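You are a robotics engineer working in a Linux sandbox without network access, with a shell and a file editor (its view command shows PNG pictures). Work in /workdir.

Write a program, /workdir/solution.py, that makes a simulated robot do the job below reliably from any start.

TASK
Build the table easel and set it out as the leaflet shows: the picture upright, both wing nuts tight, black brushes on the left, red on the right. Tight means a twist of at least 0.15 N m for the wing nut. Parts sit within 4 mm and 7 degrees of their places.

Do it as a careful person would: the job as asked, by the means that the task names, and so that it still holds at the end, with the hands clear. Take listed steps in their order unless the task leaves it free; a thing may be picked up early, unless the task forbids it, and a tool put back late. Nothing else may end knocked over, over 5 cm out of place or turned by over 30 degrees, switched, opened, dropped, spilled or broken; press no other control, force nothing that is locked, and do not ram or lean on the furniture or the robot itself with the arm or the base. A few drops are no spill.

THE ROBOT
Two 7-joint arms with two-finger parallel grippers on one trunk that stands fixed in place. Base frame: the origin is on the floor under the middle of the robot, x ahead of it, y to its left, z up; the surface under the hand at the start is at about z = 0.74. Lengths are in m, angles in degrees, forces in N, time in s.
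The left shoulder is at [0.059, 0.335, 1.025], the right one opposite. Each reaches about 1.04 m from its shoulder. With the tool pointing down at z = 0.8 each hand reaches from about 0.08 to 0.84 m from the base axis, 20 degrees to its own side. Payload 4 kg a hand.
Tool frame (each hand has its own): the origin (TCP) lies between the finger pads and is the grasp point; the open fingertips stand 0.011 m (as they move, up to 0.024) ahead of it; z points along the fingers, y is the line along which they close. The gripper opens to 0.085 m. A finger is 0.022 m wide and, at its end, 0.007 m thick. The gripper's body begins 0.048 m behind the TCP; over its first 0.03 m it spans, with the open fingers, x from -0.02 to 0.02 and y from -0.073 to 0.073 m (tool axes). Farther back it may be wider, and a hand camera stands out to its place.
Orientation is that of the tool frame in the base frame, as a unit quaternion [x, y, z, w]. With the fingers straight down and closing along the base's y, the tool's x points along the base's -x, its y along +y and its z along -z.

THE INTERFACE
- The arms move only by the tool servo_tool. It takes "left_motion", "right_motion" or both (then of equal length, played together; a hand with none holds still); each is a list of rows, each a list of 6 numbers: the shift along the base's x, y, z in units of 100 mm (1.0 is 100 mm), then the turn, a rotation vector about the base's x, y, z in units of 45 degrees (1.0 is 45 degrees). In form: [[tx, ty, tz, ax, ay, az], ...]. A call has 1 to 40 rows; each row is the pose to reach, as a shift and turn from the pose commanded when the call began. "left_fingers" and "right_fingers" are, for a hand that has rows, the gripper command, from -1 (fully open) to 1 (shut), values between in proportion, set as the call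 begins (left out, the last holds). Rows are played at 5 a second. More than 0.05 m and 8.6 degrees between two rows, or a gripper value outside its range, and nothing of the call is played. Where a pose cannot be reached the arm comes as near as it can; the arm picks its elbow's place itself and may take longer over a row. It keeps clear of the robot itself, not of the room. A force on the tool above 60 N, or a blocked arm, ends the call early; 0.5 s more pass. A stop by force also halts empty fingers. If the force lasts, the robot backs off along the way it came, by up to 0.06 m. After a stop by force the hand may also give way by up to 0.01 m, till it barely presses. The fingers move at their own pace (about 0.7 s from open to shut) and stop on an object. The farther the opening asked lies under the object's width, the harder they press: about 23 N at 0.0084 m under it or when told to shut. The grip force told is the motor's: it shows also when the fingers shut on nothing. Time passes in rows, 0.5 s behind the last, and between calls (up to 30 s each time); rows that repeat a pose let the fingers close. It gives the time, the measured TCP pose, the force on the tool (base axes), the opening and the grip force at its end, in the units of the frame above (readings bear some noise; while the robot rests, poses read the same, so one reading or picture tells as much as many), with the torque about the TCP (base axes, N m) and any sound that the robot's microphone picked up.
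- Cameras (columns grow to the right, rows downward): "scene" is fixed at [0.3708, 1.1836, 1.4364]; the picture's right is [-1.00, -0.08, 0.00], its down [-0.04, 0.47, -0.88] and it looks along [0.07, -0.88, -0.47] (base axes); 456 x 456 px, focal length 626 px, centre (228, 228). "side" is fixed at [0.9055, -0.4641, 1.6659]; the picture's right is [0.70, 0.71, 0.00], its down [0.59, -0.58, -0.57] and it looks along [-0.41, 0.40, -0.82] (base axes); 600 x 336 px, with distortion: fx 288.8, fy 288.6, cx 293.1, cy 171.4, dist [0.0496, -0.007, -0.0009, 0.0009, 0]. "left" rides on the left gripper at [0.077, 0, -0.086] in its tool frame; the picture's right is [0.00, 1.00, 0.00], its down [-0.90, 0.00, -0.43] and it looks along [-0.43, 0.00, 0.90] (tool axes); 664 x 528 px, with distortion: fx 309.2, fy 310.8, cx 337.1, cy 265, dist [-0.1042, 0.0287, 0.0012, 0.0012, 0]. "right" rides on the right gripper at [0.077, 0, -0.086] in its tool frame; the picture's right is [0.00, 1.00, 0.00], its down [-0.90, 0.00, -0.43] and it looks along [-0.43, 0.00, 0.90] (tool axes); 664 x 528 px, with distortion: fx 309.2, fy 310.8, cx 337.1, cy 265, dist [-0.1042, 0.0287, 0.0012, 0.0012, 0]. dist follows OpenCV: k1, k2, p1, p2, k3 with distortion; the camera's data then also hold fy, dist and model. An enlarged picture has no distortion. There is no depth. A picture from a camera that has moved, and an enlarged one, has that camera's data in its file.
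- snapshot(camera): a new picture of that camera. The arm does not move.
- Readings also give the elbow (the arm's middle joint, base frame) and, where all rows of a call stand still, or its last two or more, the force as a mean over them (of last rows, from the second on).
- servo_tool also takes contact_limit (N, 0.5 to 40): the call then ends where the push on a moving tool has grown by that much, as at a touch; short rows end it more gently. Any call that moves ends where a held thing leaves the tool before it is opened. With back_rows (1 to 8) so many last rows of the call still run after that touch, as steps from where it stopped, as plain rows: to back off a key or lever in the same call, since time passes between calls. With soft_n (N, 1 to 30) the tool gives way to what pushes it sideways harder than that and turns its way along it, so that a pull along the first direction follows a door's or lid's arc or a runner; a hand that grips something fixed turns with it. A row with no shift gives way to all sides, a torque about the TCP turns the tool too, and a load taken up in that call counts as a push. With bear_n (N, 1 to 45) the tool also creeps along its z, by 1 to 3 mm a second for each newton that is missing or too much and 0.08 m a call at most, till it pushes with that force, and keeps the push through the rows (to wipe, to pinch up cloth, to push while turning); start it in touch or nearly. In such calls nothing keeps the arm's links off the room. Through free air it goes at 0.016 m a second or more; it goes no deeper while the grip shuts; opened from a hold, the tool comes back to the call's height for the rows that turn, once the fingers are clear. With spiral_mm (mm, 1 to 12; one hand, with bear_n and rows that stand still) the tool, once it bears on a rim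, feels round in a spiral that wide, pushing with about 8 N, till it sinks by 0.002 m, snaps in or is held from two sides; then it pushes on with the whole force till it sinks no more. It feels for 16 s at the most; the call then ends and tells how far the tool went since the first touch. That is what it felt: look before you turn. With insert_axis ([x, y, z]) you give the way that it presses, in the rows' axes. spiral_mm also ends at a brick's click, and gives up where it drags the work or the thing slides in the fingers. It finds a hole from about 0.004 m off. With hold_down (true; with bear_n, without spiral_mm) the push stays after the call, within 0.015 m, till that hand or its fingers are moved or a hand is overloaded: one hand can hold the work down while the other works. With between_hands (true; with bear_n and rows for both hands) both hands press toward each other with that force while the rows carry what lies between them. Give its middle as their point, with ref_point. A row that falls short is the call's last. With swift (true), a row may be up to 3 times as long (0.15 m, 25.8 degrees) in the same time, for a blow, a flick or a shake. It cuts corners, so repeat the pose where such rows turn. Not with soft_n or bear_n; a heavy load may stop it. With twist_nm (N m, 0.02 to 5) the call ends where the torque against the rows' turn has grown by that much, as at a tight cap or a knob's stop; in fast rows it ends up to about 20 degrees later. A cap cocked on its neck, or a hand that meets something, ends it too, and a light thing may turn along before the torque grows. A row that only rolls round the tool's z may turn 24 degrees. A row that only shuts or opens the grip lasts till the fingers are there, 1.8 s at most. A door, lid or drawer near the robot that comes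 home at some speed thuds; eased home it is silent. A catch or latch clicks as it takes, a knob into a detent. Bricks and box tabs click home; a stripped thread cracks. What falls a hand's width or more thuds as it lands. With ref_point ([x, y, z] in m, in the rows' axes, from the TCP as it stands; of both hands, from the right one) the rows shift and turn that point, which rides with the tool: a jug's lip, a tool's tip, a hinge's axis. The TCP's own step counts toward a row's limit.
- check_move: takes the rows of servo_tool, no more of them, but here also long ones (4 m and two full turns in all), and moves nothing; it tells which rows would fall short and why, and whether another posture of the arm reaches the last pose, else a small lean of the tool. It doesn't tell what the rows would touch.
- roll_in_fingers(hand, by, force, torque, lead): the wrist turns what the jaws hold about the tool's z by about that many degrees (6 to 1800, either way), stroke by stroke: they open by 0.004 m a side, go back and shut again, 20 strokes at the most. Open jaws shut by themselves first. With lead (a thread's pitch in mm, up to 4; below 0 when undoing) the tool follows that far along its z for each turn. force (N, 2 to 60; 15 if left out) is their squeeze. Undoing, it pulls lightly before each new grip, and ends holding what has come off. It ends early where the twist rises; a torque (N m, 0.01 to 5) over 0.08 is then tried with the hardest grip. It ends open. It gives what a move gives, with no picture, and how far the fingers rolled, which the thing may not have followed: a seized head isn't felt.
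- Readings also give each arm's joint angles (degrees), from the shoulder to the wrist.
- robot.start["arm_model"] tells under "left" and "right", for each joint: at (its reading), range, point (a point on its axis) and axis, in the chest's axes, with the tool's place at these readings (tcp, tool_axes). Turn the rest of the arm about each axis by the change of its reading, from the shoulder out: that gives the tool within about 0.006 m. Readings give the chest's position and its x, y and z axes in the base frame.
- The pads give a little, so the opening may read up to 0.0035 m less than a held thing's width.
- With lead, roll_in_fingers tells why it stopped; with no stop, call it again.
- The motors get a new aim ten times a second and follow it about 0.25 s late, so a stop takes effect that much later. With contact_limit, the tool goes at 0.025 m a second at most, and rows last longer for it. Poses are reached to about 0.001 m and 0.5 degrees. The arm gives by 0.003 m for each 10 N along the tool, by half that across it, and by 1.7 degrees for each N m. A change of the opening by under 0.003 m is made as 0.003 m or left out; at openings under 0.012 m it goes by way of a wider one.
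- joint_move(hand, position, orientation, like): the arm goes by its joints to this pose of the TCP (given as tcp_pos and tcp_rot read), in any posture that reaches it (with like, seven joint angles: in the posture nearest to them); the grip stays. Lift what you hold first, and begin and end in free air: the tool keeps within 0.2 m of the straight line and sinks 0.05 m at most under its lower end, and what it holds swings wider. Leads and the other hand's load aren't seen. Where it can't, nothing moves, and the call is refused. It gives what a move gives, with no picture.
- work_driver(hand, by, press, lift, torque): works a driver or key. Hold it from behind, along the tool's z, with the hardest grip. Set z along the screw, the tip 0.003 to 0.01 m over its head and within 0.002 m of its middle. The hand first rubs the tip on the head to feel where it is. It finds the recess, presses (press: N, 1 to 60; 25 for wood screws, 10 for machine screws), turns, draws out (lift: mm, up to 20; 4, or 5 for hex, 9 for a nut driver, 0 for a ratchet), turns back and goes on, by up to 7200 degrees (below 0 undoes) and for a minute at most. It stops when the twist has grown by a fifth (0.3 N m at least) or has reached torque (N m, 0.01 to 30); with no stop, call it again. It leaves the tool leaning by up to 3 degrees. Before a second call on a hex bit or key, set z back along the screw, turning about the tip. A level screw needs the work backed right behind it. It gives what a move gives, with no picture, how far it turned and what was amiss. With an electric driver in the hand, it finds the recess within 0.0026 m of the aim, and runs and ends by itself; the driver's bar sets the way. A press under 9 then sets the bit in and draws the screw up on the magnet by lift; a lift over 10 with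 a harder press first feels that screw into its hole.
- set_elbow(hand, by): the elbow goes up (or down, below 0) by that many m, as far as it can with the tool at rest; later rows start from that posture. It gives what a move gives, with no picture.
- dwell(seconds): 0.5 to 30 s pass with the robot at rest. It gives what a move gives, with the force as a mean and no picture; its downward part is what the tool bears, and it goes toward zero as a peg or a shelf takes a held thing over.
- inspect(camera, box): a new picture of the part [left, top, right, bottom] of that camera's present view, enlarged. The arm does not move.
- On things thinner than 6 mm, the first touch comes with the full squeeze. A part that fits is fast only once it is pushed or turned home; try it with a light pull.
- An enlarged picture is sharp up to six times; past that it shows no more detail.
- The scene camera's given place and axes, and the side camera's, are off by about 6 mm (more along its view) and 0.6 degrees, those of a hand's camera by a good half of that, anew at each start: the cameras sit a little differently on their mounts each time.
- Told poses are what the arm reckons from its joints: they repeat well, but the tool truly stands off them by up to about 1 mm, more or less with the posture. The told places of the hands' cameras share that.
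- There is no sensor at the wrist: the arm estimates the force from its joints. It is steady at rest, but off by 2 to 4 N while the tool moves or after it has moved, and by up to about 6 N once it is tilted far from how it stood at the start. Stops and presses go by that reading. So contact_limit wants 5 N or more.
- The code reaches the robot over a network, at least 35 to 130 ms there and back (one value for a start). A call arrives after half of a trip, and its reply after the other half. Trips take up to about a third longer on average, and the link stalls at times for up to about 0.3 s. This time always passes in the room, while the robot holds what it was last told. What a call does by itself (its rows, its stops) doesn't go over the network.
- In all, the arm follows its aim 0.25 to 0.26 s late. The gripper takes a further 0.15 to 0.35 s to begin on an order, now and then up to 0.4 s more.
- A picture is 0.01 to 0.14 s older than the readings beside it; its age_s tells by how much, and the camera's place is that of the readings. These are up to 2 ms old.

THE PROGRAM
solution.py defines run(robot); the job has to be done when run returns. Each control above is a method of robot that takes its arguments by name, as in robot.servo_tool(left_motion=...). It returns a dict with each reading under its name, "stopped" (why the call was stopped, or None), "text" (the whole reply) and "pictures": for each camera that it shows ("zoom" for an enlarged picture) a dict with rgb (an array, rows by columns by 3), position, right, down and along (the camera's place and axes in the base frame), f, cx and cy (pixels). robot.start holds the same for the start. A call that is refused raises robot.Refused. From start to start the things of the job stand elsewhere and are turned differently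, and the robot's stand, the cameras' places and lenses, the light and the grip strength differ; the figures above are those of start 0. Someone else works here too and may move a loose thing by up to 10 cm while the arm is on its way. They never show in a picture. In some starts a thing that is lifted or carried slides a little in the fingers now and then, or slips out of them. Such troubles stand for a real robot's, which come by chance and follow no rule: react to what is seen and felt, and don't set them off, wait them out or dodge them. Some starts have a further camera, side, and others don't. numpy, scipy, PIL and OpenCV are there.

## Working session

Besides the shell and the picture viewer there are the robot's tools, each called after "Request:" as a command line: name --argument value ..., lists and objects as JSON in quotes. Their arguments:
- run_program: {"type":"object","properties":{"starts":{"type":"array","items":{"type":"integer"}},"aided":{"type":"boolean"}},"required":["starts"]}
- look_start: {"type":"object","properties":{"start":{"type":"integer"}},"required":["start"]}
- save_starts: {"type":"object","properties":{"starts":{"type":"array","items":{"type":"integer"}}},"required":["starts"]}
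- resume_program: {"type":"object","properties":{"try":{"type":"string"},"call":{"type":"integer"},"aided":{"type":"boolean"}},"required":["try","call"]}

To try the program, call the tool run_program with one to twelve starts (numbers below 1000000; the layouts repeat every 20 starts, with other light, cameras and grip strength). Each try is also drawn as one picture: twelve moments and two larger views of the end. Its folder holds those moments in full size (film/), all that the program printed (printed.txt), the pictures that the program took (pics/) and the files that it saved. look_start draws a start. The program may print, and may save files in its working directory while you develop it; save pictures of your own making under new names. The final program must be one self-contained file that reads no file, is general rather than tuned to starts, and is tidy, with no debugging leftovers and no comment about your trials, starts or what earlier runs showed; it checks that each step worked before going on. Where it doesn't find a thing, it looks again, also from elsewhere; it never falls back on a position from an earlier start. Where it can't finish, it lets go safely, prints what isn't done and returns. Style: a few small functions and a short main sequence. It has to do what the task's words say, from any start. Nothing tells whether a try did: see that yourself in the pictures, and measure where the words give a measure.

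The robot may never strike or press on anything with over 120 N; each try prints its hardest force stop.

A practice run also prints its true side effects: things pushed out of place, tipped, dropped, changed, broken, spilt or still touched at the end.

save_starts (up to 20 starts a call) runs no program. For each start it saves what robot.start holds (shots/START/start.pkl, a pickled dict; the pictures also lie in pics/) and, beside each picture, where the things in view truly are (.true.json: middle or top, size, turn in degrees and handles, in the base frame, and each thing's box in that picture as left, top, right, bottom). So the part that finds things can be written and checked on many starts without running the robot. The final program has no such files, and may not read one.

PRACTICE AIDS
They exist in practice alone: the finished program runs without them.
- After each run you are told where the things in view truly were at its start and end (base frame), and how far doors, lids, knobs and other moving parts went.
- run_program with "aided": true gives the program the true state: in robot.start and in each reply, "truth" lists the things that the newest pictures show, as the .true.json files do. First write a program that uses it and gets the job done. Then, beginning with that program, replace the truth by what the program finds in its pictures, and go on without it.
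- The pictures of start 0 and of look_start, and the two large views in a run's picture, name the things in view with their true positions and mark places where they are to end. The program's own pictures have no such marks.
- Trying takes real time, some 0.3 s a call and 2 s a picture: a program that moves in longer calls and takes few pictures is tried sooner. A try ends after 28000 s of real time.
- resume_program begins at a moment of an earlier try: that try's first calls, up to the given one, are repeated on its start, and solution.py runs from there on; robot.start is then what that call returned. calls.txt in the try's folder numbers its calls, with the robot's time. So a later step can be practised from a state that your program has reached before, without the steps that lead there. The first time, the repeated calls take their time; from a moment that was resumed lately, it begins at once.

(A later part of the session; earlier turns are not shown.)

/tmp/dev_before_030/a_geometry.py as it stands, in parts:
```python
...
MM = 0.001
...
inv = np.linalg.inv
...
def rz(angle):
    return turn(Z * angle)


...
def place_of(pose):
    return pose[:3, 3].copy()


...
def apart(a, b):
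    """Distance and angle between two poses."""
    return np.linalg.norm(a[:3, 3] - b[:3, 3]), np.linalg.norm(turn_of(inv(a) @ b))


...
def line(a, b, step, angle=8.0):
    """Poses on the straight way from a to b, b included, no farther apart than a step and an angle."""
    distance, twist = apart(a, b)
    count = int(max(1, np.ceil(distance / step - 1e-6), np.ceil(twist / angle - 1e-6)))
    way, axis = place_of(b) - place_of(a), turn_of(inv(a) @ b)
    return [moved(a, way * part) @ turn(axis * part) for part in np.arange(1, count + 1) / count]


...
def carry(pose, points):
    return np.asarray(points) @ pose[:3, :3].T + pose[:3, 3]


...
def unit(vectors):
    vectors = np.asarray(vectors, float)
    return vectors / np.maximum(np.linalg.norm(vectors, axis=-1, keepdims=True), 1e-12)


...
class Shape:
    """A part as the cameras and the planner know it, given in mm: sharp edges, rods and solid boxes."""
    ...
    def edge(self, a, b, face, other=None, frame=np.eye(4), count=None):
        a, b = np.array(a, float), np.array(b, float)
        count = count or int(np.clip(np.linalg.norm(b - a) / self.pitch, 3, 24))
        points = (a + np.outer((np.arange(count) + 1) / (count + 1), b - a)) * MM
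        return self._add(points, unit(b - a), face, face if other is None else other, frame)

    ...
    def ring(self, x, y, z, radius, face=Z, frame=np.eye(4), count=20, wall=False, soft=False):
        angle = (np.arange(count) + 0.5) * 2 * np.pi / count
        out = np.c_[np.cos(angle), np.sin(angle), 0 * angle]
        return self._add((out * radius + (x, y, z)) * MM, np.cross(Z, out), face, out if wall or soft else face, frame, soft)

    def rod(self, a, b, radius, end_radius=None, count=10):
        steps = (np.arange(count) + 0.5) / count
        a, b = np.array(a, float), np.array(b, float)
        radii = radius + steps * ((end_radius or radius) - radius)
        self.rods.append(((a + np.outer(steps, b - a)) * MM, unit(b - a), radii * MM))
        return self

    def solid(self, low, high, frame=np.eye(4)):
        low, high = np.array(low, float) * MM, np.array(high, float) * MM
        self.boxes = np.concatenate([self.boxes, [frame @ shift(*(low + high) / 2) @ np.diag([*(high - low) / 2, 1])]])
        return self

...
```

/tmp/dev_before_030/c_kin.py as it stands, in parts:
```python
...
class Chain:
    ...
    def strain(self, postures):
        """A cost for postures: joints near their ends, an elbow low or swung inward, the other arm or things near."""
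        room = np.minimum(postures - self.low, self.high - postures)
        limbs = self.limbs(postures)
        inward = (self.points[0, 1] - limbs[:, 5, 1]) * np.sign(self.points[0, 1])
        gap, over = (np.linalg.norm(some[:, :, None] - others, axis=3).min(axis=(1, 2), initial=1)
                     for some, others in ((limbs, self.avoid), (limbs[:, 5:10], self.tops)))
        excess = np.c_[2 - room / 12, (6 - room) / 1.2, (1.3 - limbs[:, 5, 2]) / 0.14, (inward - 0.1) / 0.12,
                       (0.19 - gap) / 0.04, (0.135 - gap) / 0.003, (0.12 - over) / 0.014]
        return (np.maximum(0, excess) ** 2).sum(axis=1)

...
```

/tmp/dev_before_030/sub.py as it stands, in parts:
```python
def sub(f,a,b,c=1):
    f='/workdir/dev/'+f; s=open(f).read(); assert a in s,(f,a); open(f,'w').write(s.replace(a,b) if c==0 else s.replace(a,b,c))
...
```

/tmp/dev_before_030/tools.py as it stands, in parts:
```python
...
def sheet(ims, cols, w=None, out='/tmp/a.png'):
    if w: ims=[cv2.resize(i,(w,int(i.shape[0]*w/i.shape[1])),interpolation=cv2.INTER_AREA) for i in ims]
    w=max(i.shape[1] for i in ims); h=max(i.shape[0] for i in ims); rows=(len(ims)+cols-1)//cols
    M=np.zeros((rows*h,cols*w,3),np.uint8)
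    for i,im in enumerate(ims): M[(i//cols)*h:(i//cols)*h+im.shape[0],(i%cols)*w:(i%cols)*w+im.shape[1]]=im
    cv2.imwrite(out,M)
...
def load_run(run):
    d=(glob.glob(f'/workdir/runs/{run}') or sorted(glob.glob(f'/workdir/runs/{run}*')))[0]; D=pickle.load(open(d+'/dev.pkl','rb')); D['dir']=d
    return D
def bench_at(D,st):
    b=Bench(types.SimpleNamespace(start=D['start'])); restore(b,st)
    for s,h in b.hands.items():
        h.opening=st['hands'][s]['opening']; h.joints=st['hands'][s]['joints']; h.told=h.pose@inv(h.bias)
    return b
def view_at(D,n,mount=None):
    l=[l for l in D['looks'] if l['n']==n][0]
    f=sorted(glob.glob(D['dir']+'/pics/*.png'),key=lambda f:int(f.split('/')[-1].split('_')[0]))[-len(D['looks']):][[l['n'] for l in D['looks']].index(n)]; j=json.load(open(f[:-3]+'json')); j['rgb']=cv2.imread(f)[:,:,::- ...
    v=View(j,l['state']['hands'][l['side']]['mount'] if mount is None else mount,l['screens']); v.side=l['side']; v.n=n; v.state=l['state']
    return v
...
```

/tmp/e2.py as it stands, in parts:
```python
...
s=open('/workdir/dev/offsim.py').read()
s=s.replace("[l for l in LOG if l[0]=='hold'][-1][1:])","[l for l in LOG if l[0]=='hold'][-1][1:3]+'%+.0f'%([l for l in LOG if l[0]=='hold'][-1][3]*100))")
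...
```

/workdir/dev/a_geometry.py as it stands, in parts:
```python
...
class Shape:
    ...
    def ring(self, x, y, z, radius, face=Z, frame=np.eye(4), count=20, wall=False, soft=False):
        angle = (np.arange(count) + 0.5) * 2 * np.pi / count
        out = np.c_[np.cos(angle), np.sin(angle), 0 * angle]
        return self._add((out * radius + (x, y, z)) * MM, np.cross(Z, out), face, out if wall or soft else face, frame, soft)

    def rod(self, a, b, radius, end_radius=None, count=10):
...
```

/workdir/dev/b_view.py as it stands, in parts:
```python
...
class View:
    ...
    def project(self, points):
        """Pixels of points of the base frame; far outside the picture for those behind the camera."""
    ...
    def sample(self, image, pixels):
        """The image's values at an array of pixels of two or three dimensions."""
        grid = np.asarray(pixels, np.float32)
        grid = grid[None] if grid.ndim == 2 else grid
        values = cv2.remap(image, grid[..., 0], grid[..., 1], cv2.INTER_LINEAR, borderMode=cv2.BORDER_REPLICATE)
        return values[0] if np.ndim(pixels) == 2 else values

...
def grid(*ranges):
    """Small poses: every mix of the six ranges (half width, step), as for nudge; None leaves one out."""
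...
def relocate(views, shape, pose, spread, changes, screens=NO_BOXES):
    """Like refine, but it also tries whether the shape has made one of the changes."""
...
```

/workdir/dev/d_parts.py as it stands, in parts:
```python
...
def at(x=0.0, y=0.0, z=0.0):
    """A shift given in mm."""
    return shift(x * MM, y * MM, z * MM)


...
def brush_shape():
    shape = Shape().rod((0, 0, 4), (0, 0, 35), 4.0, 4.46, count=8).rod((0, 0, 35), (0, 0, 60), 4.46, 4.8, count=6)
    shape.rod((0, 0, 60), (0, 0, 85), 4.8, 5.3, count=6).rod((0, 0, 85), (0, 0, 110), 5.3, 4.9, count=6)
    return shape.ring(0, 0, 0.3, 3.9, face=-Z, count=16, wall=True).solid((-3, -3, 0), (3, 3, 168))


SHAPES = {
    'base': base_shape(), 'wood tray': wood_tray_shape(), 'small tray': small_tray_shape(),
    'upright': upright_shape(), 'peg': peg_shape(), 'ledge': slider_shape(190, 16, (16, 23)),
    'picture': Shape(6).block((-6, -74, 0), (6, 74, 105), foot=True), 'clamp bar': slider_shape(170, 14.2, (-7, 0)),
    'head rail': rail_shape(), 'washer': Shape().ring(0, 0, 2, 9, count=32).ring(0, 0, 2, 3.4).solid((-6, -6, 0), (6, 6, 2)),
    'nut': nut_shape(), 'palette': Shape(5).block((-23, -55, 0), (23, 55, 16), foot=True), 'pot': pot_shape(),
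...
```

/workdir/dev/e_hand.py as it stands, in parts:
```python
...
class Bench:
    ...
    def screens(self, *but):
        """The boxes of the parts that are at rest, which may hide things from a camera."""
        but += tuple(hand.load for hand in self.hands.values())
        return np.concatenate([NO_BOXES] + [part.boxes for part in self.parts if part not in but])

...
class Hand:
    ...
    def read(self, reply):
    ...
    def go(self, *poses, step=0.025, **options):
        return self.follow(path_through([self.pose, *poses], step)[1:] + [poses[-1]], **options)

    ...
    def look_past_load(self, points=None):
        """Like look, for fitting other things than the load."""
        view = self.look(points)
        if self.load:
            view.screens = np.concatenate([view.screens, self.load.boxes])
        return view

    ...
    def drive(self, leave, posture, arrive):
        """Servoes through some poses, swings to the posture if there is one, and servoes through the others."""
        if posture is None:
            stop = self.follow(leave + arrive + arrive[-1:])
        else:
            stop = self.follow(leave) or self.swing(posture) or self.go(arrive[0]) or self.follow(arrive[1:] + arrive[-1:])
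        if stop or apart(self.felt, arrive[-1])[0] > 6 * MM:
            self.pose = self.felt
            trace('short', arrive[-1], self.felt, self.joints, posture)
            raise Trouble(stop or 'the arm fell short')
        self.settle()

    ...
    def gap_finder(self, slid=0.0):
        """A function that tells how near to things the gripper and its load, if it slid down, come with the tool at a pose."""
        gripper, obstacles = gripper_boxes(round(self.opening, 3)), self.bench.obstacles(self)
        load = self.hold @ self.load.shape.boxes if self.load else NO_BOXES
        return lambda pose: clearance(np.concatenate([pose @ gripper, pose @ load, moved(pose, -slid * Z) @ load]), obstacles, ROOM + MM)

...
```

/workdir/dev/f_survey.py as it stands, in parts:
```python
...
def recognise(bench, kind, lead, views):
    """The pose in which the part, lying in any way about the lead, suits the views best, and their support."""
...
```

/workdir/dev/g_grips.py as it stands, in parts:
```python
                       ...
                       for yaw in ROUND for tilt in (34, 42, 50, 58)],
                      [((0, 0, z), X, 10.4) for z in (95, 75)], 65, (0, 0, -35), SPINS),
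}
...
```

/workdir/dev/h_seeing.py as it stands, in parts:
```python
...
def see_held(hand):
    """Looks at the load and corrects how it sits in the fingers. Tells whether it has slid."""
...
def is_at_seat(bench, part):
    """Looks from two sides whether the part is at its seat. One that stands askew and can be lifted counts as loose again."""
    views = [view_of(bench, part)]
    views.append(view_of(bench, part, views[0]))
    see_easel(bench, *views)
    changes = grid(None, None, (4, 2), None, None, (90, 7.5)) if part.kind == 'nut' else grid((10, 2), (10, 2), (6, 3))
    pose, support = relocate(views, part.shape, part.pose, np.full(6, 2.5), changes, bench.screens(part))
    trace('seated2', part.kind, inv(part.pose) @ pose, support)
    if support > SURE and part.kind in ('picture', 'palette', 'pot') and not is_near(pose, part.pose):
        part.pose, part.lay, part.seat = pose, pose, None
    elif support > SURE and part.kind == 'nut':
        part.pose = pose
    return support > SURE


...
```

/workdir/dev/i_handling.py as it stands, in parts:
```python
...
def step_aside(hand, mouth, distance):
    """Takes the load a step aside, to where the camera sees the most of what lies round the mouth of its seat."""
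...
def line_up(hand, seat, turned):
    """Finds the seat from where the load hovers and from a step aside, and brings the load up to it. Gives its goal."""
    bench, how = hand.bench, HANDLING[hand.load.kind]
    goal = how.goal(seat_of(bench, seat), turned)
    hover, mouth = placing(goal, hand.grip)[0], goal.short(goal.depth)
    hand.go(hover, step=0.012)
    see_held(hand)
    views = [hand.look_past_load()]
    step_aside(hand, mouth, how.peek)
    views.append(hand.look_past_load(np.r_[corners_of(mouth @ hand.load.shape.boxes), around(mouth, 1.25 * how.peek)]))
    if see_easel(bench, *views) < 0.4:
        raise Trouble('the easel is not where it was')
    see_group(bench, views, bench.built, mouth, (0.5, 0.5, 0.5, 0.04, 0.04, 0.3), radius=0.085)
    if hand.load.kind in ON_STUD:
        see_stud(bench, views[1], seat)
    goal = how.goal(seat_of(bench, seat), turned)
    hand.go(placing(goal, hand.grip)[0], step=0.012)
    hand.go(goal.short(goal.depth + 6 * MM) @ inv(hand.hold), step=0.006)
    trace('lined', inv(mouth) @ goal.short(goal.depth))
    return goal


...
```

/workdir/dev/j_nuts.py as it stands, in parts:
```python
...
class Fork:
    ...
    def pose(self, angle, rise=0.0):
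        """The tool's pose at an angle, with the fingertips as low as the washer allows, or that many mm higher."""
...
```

```bash
cd /workdir; cat > dev/seg.sh <<'EOF'
#!/bin/bash
# seg.sh run from to [pattern to drop]
cat /workdir/runs/$1*/log.txt | awk -F'[][ ]' -v a=$2 -v b=$3 '$2>=a && $2<=b' | grep -v "    later\|  upright <\|  rectangle\|checkpoint trouble" | grep -Ev "${4:-XXXX}" | sed 's/ [0-9]*s\]/]/; s/  */ /g' | awk '!s[$0]++' | cut -c1-${W:-170}
EOF
cat > dev/sum.sh <<'EOF'
#!/bin/bash
# sum.sh run: one line of events for each start
for d in /workdir/runs/$1*; do echo -n "== ${d##*start}: "; grep -E "${P:-checkpoint done|}TROUBLE|STOPPED|SLID|EXC|SURVEY|peck [1-9]|set down|ALL DONE" $d/log.txt | sed 's/ [0-9]*s\]/]/; s/=== checkpoint //; s/TROUBLE [a-z]* \(bar \|rail \)\?/T /; s/ is not where it was/ LOST/; s/no way to move the .* is within reach/NOWAY/; s/\[//; s/\]//; s/T the /T /; s/peck [0-9]*/peck/' | awk '{k=$0; sub(/^[0-9]* /,"",k); if(k!=p) printf "%s%s", (c>1?"x" c "; ":(NR>1?"; ":"")), $0; c=(k!=p)?1:c+1; p=k}' | cut -c1-${W:-900}; echo; done
EOF
chmod +x dev/sum.sh; cat dev/show.py; python3 dev/show.py 030_start32 3 420 brush:2:90 1289 1293 1301 2>&1 | tail -3
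```

```text
# show.py run cols zoom kind[:i]|all n1 n2 ... : views with the model overlay, cropped about a part
exec(open('/workdir/dev/tools.py').read())
D=load_run(sys.argv[1]); cols=int(sys.argv[2]); size=int(sys.argv[3]); what=sys.argv[4]; ims=[]
for a in sys.argv[5:]:
    plain=a.endswith('p'); n=int(a.rstrip('p'))
    v=view_at(D,n); later=[l for l in D['looks'] if l['n']>n]
    b=bench_at(D,v.state); k=1
    if what!='all':
        kind,i,half=(what.split(':')+['0','40'])[:3] if what.count(':')<2 else what.split(':')
        p=b.all(kind)[int(i)]; c=v.project(corners_of(p.boxes).mean(0)[None])[0]; r=float(half)*MM*v.focal[0]/np.linalg.norm(corners_of(p.boxes).mean(0)-place_of(v.pose))
        k=size/(2*r)
    else: k=size/v.size[0]
    k=min(k,8)
    im=cv2.resize(np.ascontiguousarray(v.rgb[:,:,::-1]),None,fx=k,fy=k,interpolation=cv2.INTER_CUBIC)
    if not plain:
      for p in b.parts:
        P,T=v.contour(p.shape,p.pose,b.screens(p))
        for u,w in v.project(carry(p.pose,P)): cv2.circle(im,(int(round(((u+.5)*k-.5)*16)),int(round(((w+.5)*k-.5)*16))),14,(255,0,255),-1,cv2.LINE_AA,4)
    if what!='all': im=cv2.getRectSubPix(im,(size,size),tuple(map(float,c*k)))
    cv2.putText(im,str(n),(4,14),0,.5,(0,255,255),1); ims.append(im)
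sheet(ims,cols)
```

```bash
cd /workdir; python3 dev/show.py 030_start32 3 420 all 1289 1293 1301 2>&1 | tail -3; W=130 dev/seg.sh 030_start32 1300 1398 "creep|group|  \* |plan" | head -40
```

```text
[1300] feed 24.9 <-0.3 0.1 24.9|0.0 0.1 -0.0>
[1301] held brush <0.3 0.0 -0.2|0.0 0.1 -0.0> 0.98
[1303] feed 24.9 <-0.2 0.2 24.9|-0.2 0.0 0.0>
[1304] held brush <0.5 0.0 -0.3|0.3 0.1 -0.1> 0.96
[1306] feed 24.2 <0.3 -0.1 24.2|0.1 -0.1 0.0>
[1307] held brush <0.5 0.0 -0.2|0.4 0.1 -0.2> 0.96
[1309] feed 24.3 <-0.5 0.2 24.2|-0.0 -0.3 0.0>
[1310] held brush <0.5 0.0 -0.3|0.3 0.1 -0.1> 0.938
[1312] feed 24.1 <-0.6 0.5 24.2|0.1 0.3 0.0>
[1313] held brush <0.9 -0.0 -0.5|0.1 0.4 -0.0> 0.958
[1315] feed 24.1 <0.5 -0.6 24.0|0.1 -0.4 -0.0>
[1316] held brush <0.7 -0.0 -0.4|0.2 0.2 -0.1> 0.938
[1318] feed 23.8 <-0.2 -0.1 23.7|-0.1 -0.1 -0.1>
[1319] held brush <0.7 -0.0 -0.4|0.4 0.2 -0.2> 0.938
[1321] feed 24.2 <-0.1 0.2 24.2|-0.2 0.1 0.4>
[1322] held brush <0.8 -0.0 -0.4|0.3 0.3 -0.2> 0.917
[1323] TROUBLE brush the brush stuck on its way
[1325] held brush <1.6 -0.1 -0.5|0.3 1.3 -0.2> 0.949
[1327] held brush <1.5 -0.1 -0.4|0.3 1.2 -0.1> 0.867
[1329] === checkpoint hover brush
[1331] held brush <1.5 -0.1 -0.4|0.3 1.1 -0.1> 0.983
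[1332] aside [ -5.8 45.07 -10.19]
[1336] lined <-0.3 -0.3 0.1|0.0 0.1 -0.0>
[1339] peck 0
[1340] feed 24.2 <0.6 -0.0 24.2|-0.2 -0.2 -0.0>
[1341] held brush <1.0 -0.1 -0.6|0.2 0.7 -0.1> 0.98
[1343] feed 23.7 <-0.0 -0.2 23.7|-0.2 0.1 0.3>
[1344] held brush <1.1 -0.0 -0.6|0.2 0.8 -0.1> 1
[1346] feed 23.6 <0.9 0.7 23.6|-0.0 -0.1 0.2>
[1347] held brush <1.1 -0.0 -0.6|0.2 0.7 -0.1> 0.979
[1349] feed 22.9 <-0.3 -0.3 22.9|0.1 0.1 -0.2>
[1350] held brush <0.5 0.0 -0.3|0.0 0.3 -0.0> 0.792
[1352] feed 22.8 <0.7 -0.5 22.8|0.2 0.0 0.1>
[1353] held brush <0.6 -0.0 -0.3|-0.0 0.4 0.0> 0.75
[1355] feed 21.8 <-0.8 0.3 21.8|0.0 0.2 -0.5>
[1356] held brush <0.7 0.0 -0.4|-0.1 0.4 0.1> 0.667
[1357] feed 4.37 <1.9 0.2 4.3|0.1 -0.5 0.1>
[1358] held brush <0.7 -0.0 -0.4|0.3 0.3 -0.1> 0.763
[1359] feed -2.36 <2.2 0.3 -2.4|0.1 -0.4 0.5>
[1362] seated brush <0.0 -0.2 0.0|0.2 0.1 -0.0> 0.25
```

View /tmp/a.png

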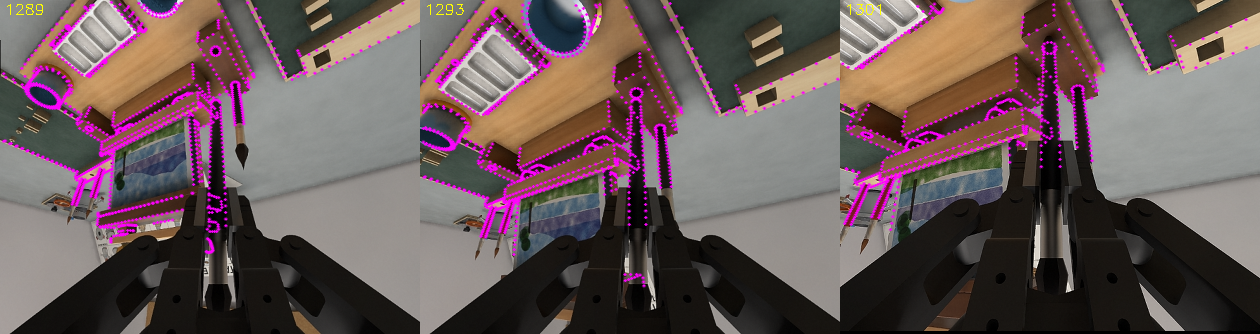

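```bash
cd /workdir; cat > /tmp/br.py <<'EOF'
exec(open('/workdir/dev/tools.py').read())
ims=[]
for run,n in (('030_start32',1255),('030_start32',1287),('030_start41',1155),('030_start41',1190)):
    D=load_run(run); ns=[l['n'] for l in D['looks']]; n=min(ns,key=lambda k:abs(k-n)); v=view_at(D,n); b=bench_at(D,v.state)
    L=[h.load for h in b.hands.values() if h.load]
    if not L: print('no load',n); continue
    p=L[0]; eye=place_of(v.pose); side=unit(np.cross(p.pose[:3,2],eye-place_of(p.pose)))
    zs=np.arange(-10,180,.2); us=np.arange(-14,14,.2)
    P=place_of(p.pose)+zs[:,None,None]*MM*p.pose[:3,2]+us[None,:,None]*MM*side
    im=np.ascontiguousarray(v.sample(v.rgb,v.project(P))[:,:,::-1].transpose(1,0,2))
    for z in range(0,180,10): cv2.line(im,(int((z+10)*5),0),(int((z+10)*5),8),(0,255,255)); cv2.putText(im,str(z),(int((z+10)*5),20),0,.35,(0,255,255),1)
    ims.append(im); print(n,p.colour,carry(inv(p.pose),eye)*1000)
cv2.imwrite('/tmp/a.png',np.concatenate(ims))
EOF
python3 /tmp/br.py
```

```text
1255 black [-103.11   56.67  137.07]
1287 black [117.47   2.47 136.92]
1155 black [-120.28    0.76  142.4 ]
1190 red [-108.53   63.37  120.6 ]
```

View /tmp/a.png

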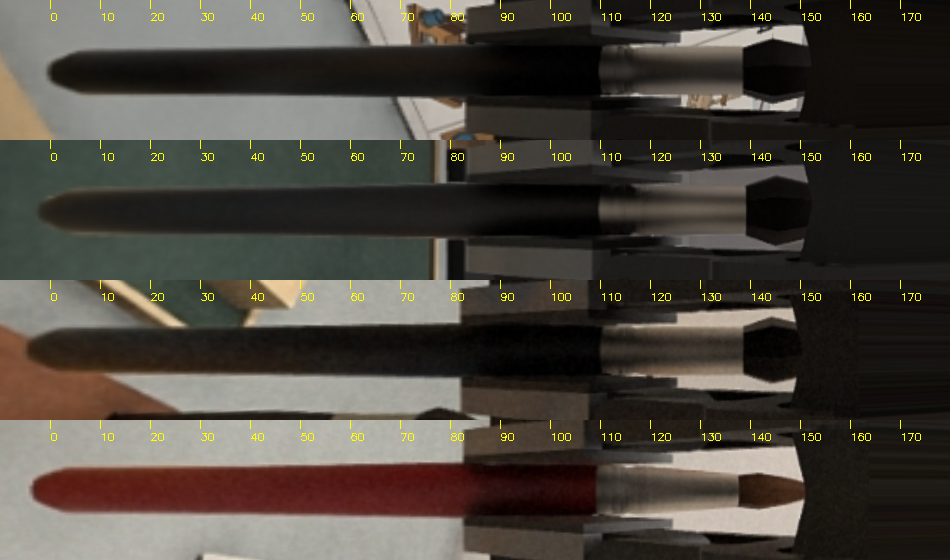

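```bash
cd /workdir; python3 - <<'EOF'
exec(open('/workdir/dev/sub.py').read())
sub('a_geometry.py', '''        out = np.c_[np.cos(angle), np.sin(angle), 0 * angle]
        return''', '''        out = np.c_[np.cos(angle), np.sin(angle), 0 * angle]
        face = out if face is None else face
        return''')
sub('d_parts.py', "shape = Shape().rod((0, 0, 4), (0, 0, 35), 4.0, 4.46, count=8)", "shape = Shape().rod((0, 0, 5), (0, 0, 35), 4.0, 4.46, count=8)")
sub('d_parts.py', "    return shape.ring(0, 0, 0.3, 3.9, face=-Z, count=16, wall=True).solid((-3, -3, 0), (3, 3, 168))",
"    shape.ring(0, 0, 110.5, 5, face=None, count=24).ring(0, 0, 138.5, 4.3, face=None, count=24)\n    return shape.ring(0, 0, 0.3, 2.6, face=-Z, count=16, wall=True).solid((-3, -3, 3), (3, 3, 168)).solid((-1.5, -1.5, 0), (1.5, 1.5, 3))")
sub('g_grips.py', "for z in (95, 75)], 65", "for z in (55, 75, 95, 120)], 65")
sub('i_handling.py', '''    hand.go(hover, step=0.012)
    see_held(hand)
    views = [hand.look_past_load()]
    step_aside(hand, mouth, how.peek)
''', '''    hand.go(hover, step=0.012)
    views = [hand.look_past_load()]
    step_aside(hand, mouth, how.peek)
    see_held(hand)
''')
sub('h_seeing.py', '''    changes = grid(None, None, (4, 2), None, None, (90, 7.5)) if part.kind == 'nut' else grid((10, 2), (10, 2), (6, 3))
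    pose, support = relocate(views, part.shape, part.pose, np.full(6, 2.5), changes, bench.screens(part))
''', '''    changes = {'nut': grid(None, None, (4, 2), None, None, (90, 7.5)), 'picture': grid((4, 2), (12, 2))}
    pose, support = relocate(views, part.shape, part.pose, np.full(6, 1.5),
                             changes.get(part.kind, grid((10, 2), (10, 2), (6, 3))), bench.screens(part))
''')
sub('c_kin.py', "(0.12 - over) / 0.014]", "(0.12 - over) / 0.014, (13 - np.abs(postures[:, 1])) / 6]")
sub('e_hand.py', '''        if stop or apart(self.felt, arrive[-1])[0] > 6 * MM:''', '''        if stop or apart(self.felt, arrive[-1])[0] > max(6 * MM, self.gap_finder()(self.felt) * 2):''')
EOF
W=160 dev/seg.sh 030_start34 453 612 "creep|group|  \* " | head -50
```

```text
[453] seated washer <-0.0 0.1 0.1|-0.0 -0.0 -0.0> 0.942
[453] === checkpoint done washer
[463] recognise nut <326.0 -108.0 740.0|0.0 0.0 0.0> <324.6 -117.5 753.8|-33.6 92.8 57.1> 0.952 0.302 [0.45 0.48 0.49 0.94 0.95 0.47 0.95 0.95 0.95 0.95 0.95 0.
[463] plan nut inf 0
[463] plan nut 6.49 26 right <-17.8 5.8 12.0|130.5 -21.3 106.2> <342.1 -191.8 746.1|0.0 0.0 150.0>
[475] floor 4 [ 1.22 0.3 -0.82] [0.2 0.7 8.4]
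[477] gripped 13.5 32 [2.6 0.7 9. ]
[478] TROUBLE nut the nut is not where it was
[488] recognise nut <328.6 -110.1 740.0|0.0 0.0 0.0> <314.0 -126.2 744.4|-3.5 1.0 -4.1> 0.333 0.0568 [0.29 0.3 0.33 0.29 0.32 0.24 0.25 0.27 0.23 0.31 0.28 0.32
[506] recognise nut <306.0 -142.0 740.0|0.0 0.0 0.0> <312.1 -132.3 754.2|103.5 61.1 -111.5> 0.944 0.167 [0.46 0.49 0.56 0.94 0.54 0.94 0.92 0.94 0.5 0.53 0.62 0
[506] plan nut inf 0
[506] plan nut 14.8 101 right <-20.0 -6.7 11.1|18.4 88.5 48.5> <364.9 -151.3 753.1|-107.4 10.3 98.2>
[514] gripped 8.9 28.2 [ 2.2 1.6 10.1]
[516] held nut <-0.1 -0.1 -3.7|0.0 4.0 0.0> 0.721
[517] TROUBLE nut the nut is not where it was
[525] recognise nut <316.4 -139.2 740.0|0.0 0.0 0.0> <321.3 -120.3 745.9|-0.2 -5.6 39.9> 0.335 0.0149 [0.27 0.31 0.34 0.28 0.26 0.29 0.32 0.26 0.31 0.26 0.24 0.
[543] recognise nut <312.0 -102.0 740.0|0.0 0.0 0.0> <306.6 -108.9 757.4|-65.3 111.6 33.8> 0.853 0.219 [0.49 0.5 0.56 0.6 0.64 0.45 0.68 0.79 0.63 0.85 0.85 0.4
[543] plan nut inf 0
[543] plan nut 17.5 101 right <-18.9 1.4 -3.0|-73.5 13.7 -143.3> <350.1 -116.8 757.5|0.0 124.0 0.0>
[551] gripped 19.1 30.9 [ 1.1 -0.5 8.9]
[552] TROUBLE nut the nut is not where it was
[565] recognise nut <309.2 -102.9 740.0|0.0 0.0 0.0> <317.0 -101.4 753.9|-68.5 68.0 40.1> 0.912 0.207 [0.55 0.51 0.46 0.91 0.84 0.91 0.87 0.57 0.46 0.91 0.51 0.
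[565] plan nut inf 0
[565] plan nut 15.2 101 right <-16.6 -7.7 1.3|-20.3 83.9 8.4> <349.3 -121.3 753.1|-37.4 82.0 8.6>
[573] gripped 13.5 31 [0.6 1.2 2.4]
[575] held nut <0.2 -0.8 -0.5|0.1 -0.1 0.1> 0.675
[577] held nut <0.3 -0.8 -0.2|0.1 -0.2 0.1> 0.7
[579] feed 0.35 <-0.6 0.6 0.3|-0.0 0.1 0.1>
[581] === checkpoint set down nut
[581] plan nut inf 0
[581] plan nut 6.53 28 right <-17.8 -6.1 12.6|-17.4 103.9 13.3> <342.1 -191.8 746.1|-0.0 -0.0 -120.0>
[584] TROUBLE nut the nut is not where it was
[592] recognise nut <356.7 -117.0 740.0|0.0 0.0 0.0> <348.8 -129.4 746.9|3.0 -11.0 -149.3> 0.608 0.269 [0.59 0.61 0.57 0.49 0.49 0.43 0.49 0.51 0.43 0.45 0.48 0
[605] recognise nut <350.0 -128.0 740.0|0.0 0.0 0.0> <347.5 -128.2 747.7|-0.7 0.9 90.1> 0.566 0.326 [0.53 0.52 0.57 0.4 0.42 0.51 0.44 0.42 0.49 0.52 0.48 0.48]
[610] recognise nut <706.0 -230.0 740.0|0.0 0.0 0.0> <707.7 -242.2 749.7|-79.2 94.1 39.3> 0.654 0.194 [0.5 0.5 0.54 0.52 0.56 0.53 0.64 0.53 0.55 0.65 0.62 0.57
[610] plan nut inf 0
[610] TROUBLE nut no way to move the nut is within reach
[610] STOPPED no way to move the nut is within reach
[611] real 1.42e+03 cpu 340
```

```bash
cd /workdir; for r in 32 38 41; do echo == $r; grep -E "recognise nut|floor|gripped .* (32|2[0-9.]*|14|3[0-9.]*) |held nut|TROUBLE nut|set down nut|plan nut [0-9]" runs/030_start$r/log.txt | awk -F'[][ ]' '$2>440' | sed 's/ [0-9]*s\]/]/; s/  */ /g; s/\[0\.[0-9].*//' | awk '/held nut/{if($0~/held nut <-?0\.[0-9] -?0\.[0-9] -?0\.[0-9]\|/ && $NF>0.75)next} {print}' | cut -c1-125 | head -32; done
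```

```text
== 32
[578] recognise nut <450.0 -644.0 740.0|0.0 0.0 0.0> <458.2 -639.8 747.8|112.5 34.1 -101.3> 0.89 0.277 
[578] plan nut 5.61 26 right <-21.4 0.7 14.2|136.7 -2.3 115.6> <280.0 -440.2 746.0|0.0 0.0 90.0>
[588] gripped 32 32 [-1.7 -0.1 1.2]
[590] held nut <-0.3 0.0 -1.0|-0.0 9.2 0.0> 0.794
[592] held nut <0.1 0.1 0.1|-0.0 -0.0 -0.0> 0.676
[596] === checkpoint set down nut
[596] plan nut 2.45 26 right <0.0 -3.3 29.1|-116.4 -116.4 -20.5> <0.0 0.0 0.0|0.0 0.0 40.0>
[613] gripped 14.3 14 [-0.9 1.6 1.1]
[617] held nut <0.0 0.0 0.0|0.0 0.1 0.0> 0.707
[827] recognise nut <236.0 -370.0 740.0|0.0 0.0 0.0> <226.0 -362.0 753.3|27.8 88.2 -45.3> 0.852 0.172 
[827] plan nut 17.1 101 right <-21.0 -1.6 15.0|-41.0 98.8 -36.3> <572.8 -225.7 747.0|111.1 50.6 -121.5>
[835] gripped 26 27.9 [-0.6 2.1 1.2]
[837] held nut <0.7 -0.0 0.7|-0.0 -0.1 0.1> 0.523
[839] held nut <0.5 0.2 0.6|-0.1 0.3 0.1> 0.655
[843] === checkpoint set down nut
[843] plan nut 6.49 18 right <-17.8 -6.1 12.6|-17.4 103.9 13.3> <565.0 -200.2 740.0|0.0 0.0 90.0>
[849] floor 4 [-0.81 0.03 -1.83] [-5.1 0.5 6.2]
[851] gripped 32 32 [-3.6 -0.4 4.8]
[853] held nut <-0.4 -0.5 -0.6|0.0 -0.2 0.0> 0.474
[855] held nut <-0.4 -0.5 -0.9|0.1 0.2 -0.1> 0.674
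[859] === checkpoint set down nut
[859] plan nut 1.82 9 right <0.0 -3.8 28.3|-122.0 -122.0 -10.7> <0.0 0.0 0.0|0.0 0.0 60.0>
[869] TROUBLE nut the nut is not where it was
[877] recognise nut <563.3 -193.0 740.0|0.0 0.0 0.0> <564.4 -195.6 747.9|-93.3 69.6 102.8> 0.911 0.231 
[877] plan nut 11.8 26 right <-18.1 6.0 16.0|12.5 70.0 -15.1> <565.0 -209.2 747.0|-59.2 83.0 83.0>
[885] floor 4 [ 0.69 -0.05 -1.36] [-3.1 0.8 6.4]
[887] gripped 31.7 32 [-2.3 0.7 4.1]
[891] held nut <-0.6 0.3 -1.0|0.0 -0.8 0.0> 0.936
[895] === checkpoint set down nut
[895] plan nut 6.05 26 right <-17.8 6.1 12.6|17.4 103.9 -13.3> <565.0 -200.2 740.0|0.0 0.0 120.0>
[906] floor 4 [ 0.61 0.13 -1.59] [-2.7 2.6 6.3]
[908] gripped 31.7 32 [-2.9 2.6 2.4]
== 38
[458] recognise nut <376.0 -252.0 740.0|0.0 0.0 0.0> <372.3 -247.2 752.7|32.8 94.3 -56.6> 0.964 0.172 
[458] plan nut 14.5 101 right <-19.5 -5.7 10.3|84.5 65.1 108.5> <434.1 -145.4 747.0|8.8 91.9 -38.3>
[466] gripped 15 26.5 
[468] held nut <0.5 -0.1 -3.8|0.0 10.1 -0.1> 0.708
[470] held nut <-1.0 -0.6 -1.0|0.1 -0.3 -0.0> 0.529
[476] === checkpoint set down nut
[476] plan nut 6.19 26 right <-17.8 -6.1 12.6|-17.4 103.9 13.3> <501.9 -29.9 759.6|0.0 0.0 -30.0>
[479] TROUBLE nut the nut is not where it was
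[487] recognise nut <440.0 -157.6 740.0|0.0 0.0 0.0> <427.7 -158.3 747.4|40.1 86.0 -13.8> 0.901 0.352 
[487] plan nut 7.15 43 right <-18.5 5.3 11.2|130.4 -19.3 108.8> <396.9 30.1 740.0|0.0 0.0 120.0>
[499] floor 4 [ 0.78 -0.23 -0.93] [ 0.3 -1.2 7.3]
[501] gripped 31.6 32 
[503] held nut <-1.0 -0.4 -0.9|0.1 0.3 -0.1> 0.67
[505] held nut <-4.0 -0.2 2.4|0.1 3.8 -0.1> 0.775
[507] held nut <0.3 -0.1 -0.4|0.1 -0.1 -0.1> 0.745
[511] === checkpoint set down nut
[511] plan nut 2.44 2 left <0.0 4.7 29.1|111.6 -111.6 27.8> <0.0 0.0 0.0|0.0 0.0 100.0>
[520] gripped 14.3 14 [-1.6 1.9 -1.9]
[522] held nut <0.1 -0.0 0.1|0.0 0.0 0.0> 0.725
[729] recognise nut <378.0 -404.0 740.0|0.0 0.0 0.0> <380.8 -396.8 754.1|90.7 55.8 -77.6> 0.894 0.207 
[729] plan nut 15.6 101 right <-21.7 0.8 8.9|53.7 70.6 50.8> <419.1 -274.4 753.1|-8.8 91.9 38.3>
[737] gripped 17.7 24.2 [ 1.8 -0.1 1.3]
[739] held nut <-8.2 -0.1 12.4|-0.0 28.1 -0.0> 0.676
[746] held nut <0.0 -0.0 -0.1|0.0 0.2 -0.0> 0.549
[750] === checkpoint set down nut
[750] plan nut 6.54 30 right <-17.8 6.1 12.6|132.5 -22.2 101.7> <501.9 -29.9 758.8|0.0 0.0 30.0>
[761] floor 4 [ 0.24 -0.4 -1.46] [-0.8 -0.6 7.9]
[763] gripped 31.6 32 
[765] held nut <-0.7 -0.2 -1.0|0.1 0.2 -0.1> 0.863
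[767] held nut <-0.7 -0.1 -1.0|0.0 0.1 -0.0> 0.843
[771] === checkpoint set down nut
[771] plan nut 2.41 3 right <0.0 -4.7 29.1|-111.6 -111.6 -27.8> <0.0 0.0 0.0|0.0 0.0 -20.0>
== 41
[466] gripped 18.2 18 [ 2.3 -0.2 1.6]
[500] recognise nut <364.0 -424.0 740.0|0.0 0.0 0.0> <360.9 -415.1 747.7|51.3 90.5 -47.5> 0.871 0.262 
[500] plan nut 5.7 26 right <-21.3 -1.2 15.7|-3.4 110.3 1.6> <394.9 -259.4 746.1|0.0 0.0 120.0>
[515] floor 4 [ 0.97 -0.44 -0.97] [2.3 0.5 5.4]
[517] gripped 32 32 [ 1. -0.1 1.9]
[520] TROUBLE nut the nut is not where it was
[533] recognise nut <369.4 -391.7 740.0|0.0 0.0 0.0> <361.9 -372.2 752.4|-55.0 87.0 -15.5> 0.201 0.00127 
[546] recognise nut <396.0 -462.0 740.0|0.0 0.0 0.0> <387.9 -464.7 746.8|-1.9 95.3 29.7> 0.965 0.24 
[546] plan nut 7.43 23 right <-19.4 6.4 15.9|19.2 114.8 -10.2> <394.9 -274.4 746.1|0.0 0.0 120.0>
[553] floor 4 [ 0.9 -0.44 -1.56] 
[555] gripped 31.7 32 
[557] held nut <0.2 0.3 -0.4|0.0 -0.5 -0.1> 0.729
[563] === checkpoint set down nut
[563] plan nut 4.15 2 right <0.0 -7.4 28.4|-105.4 -105.4 -36.3> <0.0 0.0 0.0|0.0 0.0 0.0>
[578] gripped 14.5 14 [1.3 1.4 0.5]
[580] held nut <-0.1 -0.0 -0.6|0.0 -0.1 0.0> 0.679
[797] recognise nut <316.0 -220.0 740.0|0.0 0.0 45.0> <308.4 -218.8 747.7|0.7 91.8 1.3> 0.895 0.334 
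[797] plan nut 5.75 28 right <-20.6 0.5 17.3|140.5 -1.6 111.3> <439.9 40.6 758.7|0.0 0.0 90.0>
[805] gripped 32 32 
[813] === checkpoint set down nut
[813] plan nut 1.78 3 left <0.0 3.3 29.1|116.4 -116.4 20.5> <0.0 0.0 0.0|0.0 0.0 100.0>
[821] gripped 14.5 14 
[823] held nut <-0.2 -0.1 -0.2|0.0 0.0 0.0> 0.738
[1019] gripped 45.9 46 [ 2.7 -0.8 -1. ]
```

```bash
cd /workdir; python3 - <<'EOF'
exec(open('/workdir/dev/tools.py').read())
D=load_run('030_start34'); print([l['n'] for l in D['looks'] if 455<l['n']<612])
EOF
```

```text
[456, 463, 470, 483, 486, 488, 491, 492, 494, 496, 499, 506, 509, 516, 520, 523, 525, 528, 529, 531, 533, 536, 543, 546, 555, 558, 565, 568, 575, 577, 584, 587, 590, 592, 595, 596, 598, 600, 603, 605, 608, 610]
```

```bash
cd /workdir; cat > /tmp/crop.py <<'EOF'
# crop.py run x y z half size cols n...: plain crops about a point
exec(open('/workdir/dev/tools.py').read())
D=load_run(sys.argv[1]); P=np.array([float(a) for a in sys.argv[2:5]])*MM; half=float(sys.argv[5]); size=int(sys.argv[6]); ims=[]
for a in sys.argv[8:]:
    v=view_at(D,int(a)); c=v.project(P[None])[0]; r=half*MM*v.focal[0]/np.linalg.norm(P-place_of(v.pose)); k=size/(2*r)
    im=cv2.warpAffine(np.ascontiguousarray(v.rgb[:,:,::-1]),np.array([[k,0,size/2-c[0]*k],[0,k,size/2-c[1]*k]]),(size,size),flags=cv2.INTER_CUBIC)
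    cv2.putText(im,a,(4,14),0,.5,(0,255,255),1); ims.append(im)
sheet(ims,int(sys.argv[7]))
EOF
cp /tmp/crop.py dev/crop.py; python3 dev/crop.py 030_start34 332 -120 752 48 250 4 470 506 543 565 584 590 592 605
```

```text
(no output)
```

View /tmp/a.png

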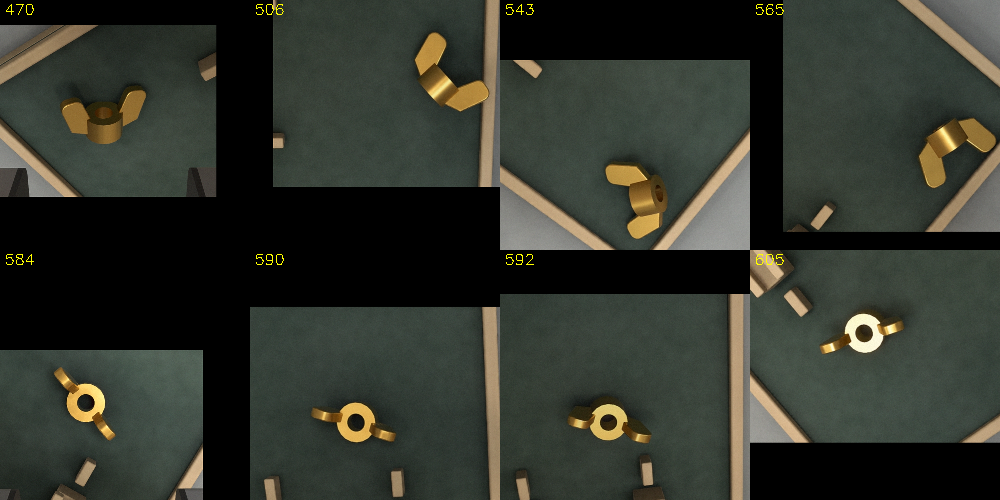

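```bash
cd /workdir; cat > /tmp/nt.py <<'EOF'
exec(open('/workdir/dev/tools.py').read())
def variant(mode):
    shape = Shape(2).rod((0, 0, 1), (0, 0, 8), 7, count=5).solid((-4.5, -4.5, 0), (4.5, 4.5, 9))
    shape.ring(0, 0, 0, 6.9, face=-Z, wall=True).ring(0, 0, 9, 6.9, wall=True).ring(0, 0, 9, 2.7, count=8 if mode<2 else 12)
    if mode>=2: shape.ring(0,0,0,2.7,face=-Z,count=12)
    wing = np.array([(7, 2), (13, 5), (16, 15.3), (15.3, 17.2), (13, 18.1), (10, 18), (8.2, 16.5), (5.8, 9)])
    for side in (rz(0), rz(180)):
        shape.solid((-2, 8.5, 6), (2, 13.5, 17), side)
        for a, b in zip(wing, wing[1:]):
            count = int(np.ceil(np.linalg.norm(b - a) / 1.5)); out=unit(np.cross((0,*(b-a)),X))
            for x in (-2,2):
                if mode==0: shape.edge((x,*a),(x,*b),X*x/2,frame=side,count=count)
                elif mode<3: shape.edge((x,*a),(x,*b),X*x/2,out,frame=side,count=count)
                else: shape.edge((x,*a),(x,*b),unit(X*x/2+0.3*out),out,frame=side,count=count)
    return shape
trace=lambda *a:0
CASES=[('030_start34',(590,592),(356.7,-117)),('030_start34',(603,605),(350,-128)),('030_start34',(608,610),(706,-230)),('030_start34',(456,463),(326,-108)),('030_start34',(536,543),(312,-102)),('030_start34',(523,525),(316.4,-139.2)),('030_start32',(820,827),(236,-370)),('030_start41',(793,797),(316,-220))]
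for run,ns,lead in CASES:
    D=load_run(run); L=[l['n'] for l in D['looks']]; j=L.index(ns[1]); vs=[view_at(D,L[j-1]),view_at(D,L[j])]; b=bench_at(D,vs[1].state); out=[]
    for mode in range(4):
        SHAPES['nut']=variant(mode); p,s=recognise(b,'nut',at(*lead,740),vs); out.append('%.2f(%.0f)'%(s,np.degrees(np.arccos(p[2,2]))))
    print(run,ns,*out,flush=True)
EOF
timeout 580 python3 /tmp/nt.py
```

```text
030_start34 (590, 592) 0.63(7) 0.76(3) 0.74(3) 0.75(1)
030_start34 (603, 605) 0.57(1) 0.73(3) 0.73(3) 0.70(1)
030_start34 (608, 610) 0.65(119) 0.56(5) 0.62(8) 0.65(8)
030_start34 (456, 463) 0.95(93) 0.96(93) 0.96(93) 0.96(93)
030_start34 (536, 543) 0.85(126) 0.84(126) 0.86(126) 0.86(126)
030_start34 (523, 525) 0.00(9) 0.35(2) 0.00(4) 0.00(4)
030_start32 (820, 827) 0.85(89) 0.80(96) 0.77(96) 0.77(96)
030_start41 (793, 797) 0.89(92) 0.89(96) 0.88(91) 0.88(91)
```

```bash
cd /workdir; python3 dev/crop.py 030_start34 707 -242 750 45 250 4 608 610
```

```text
(no output)
```

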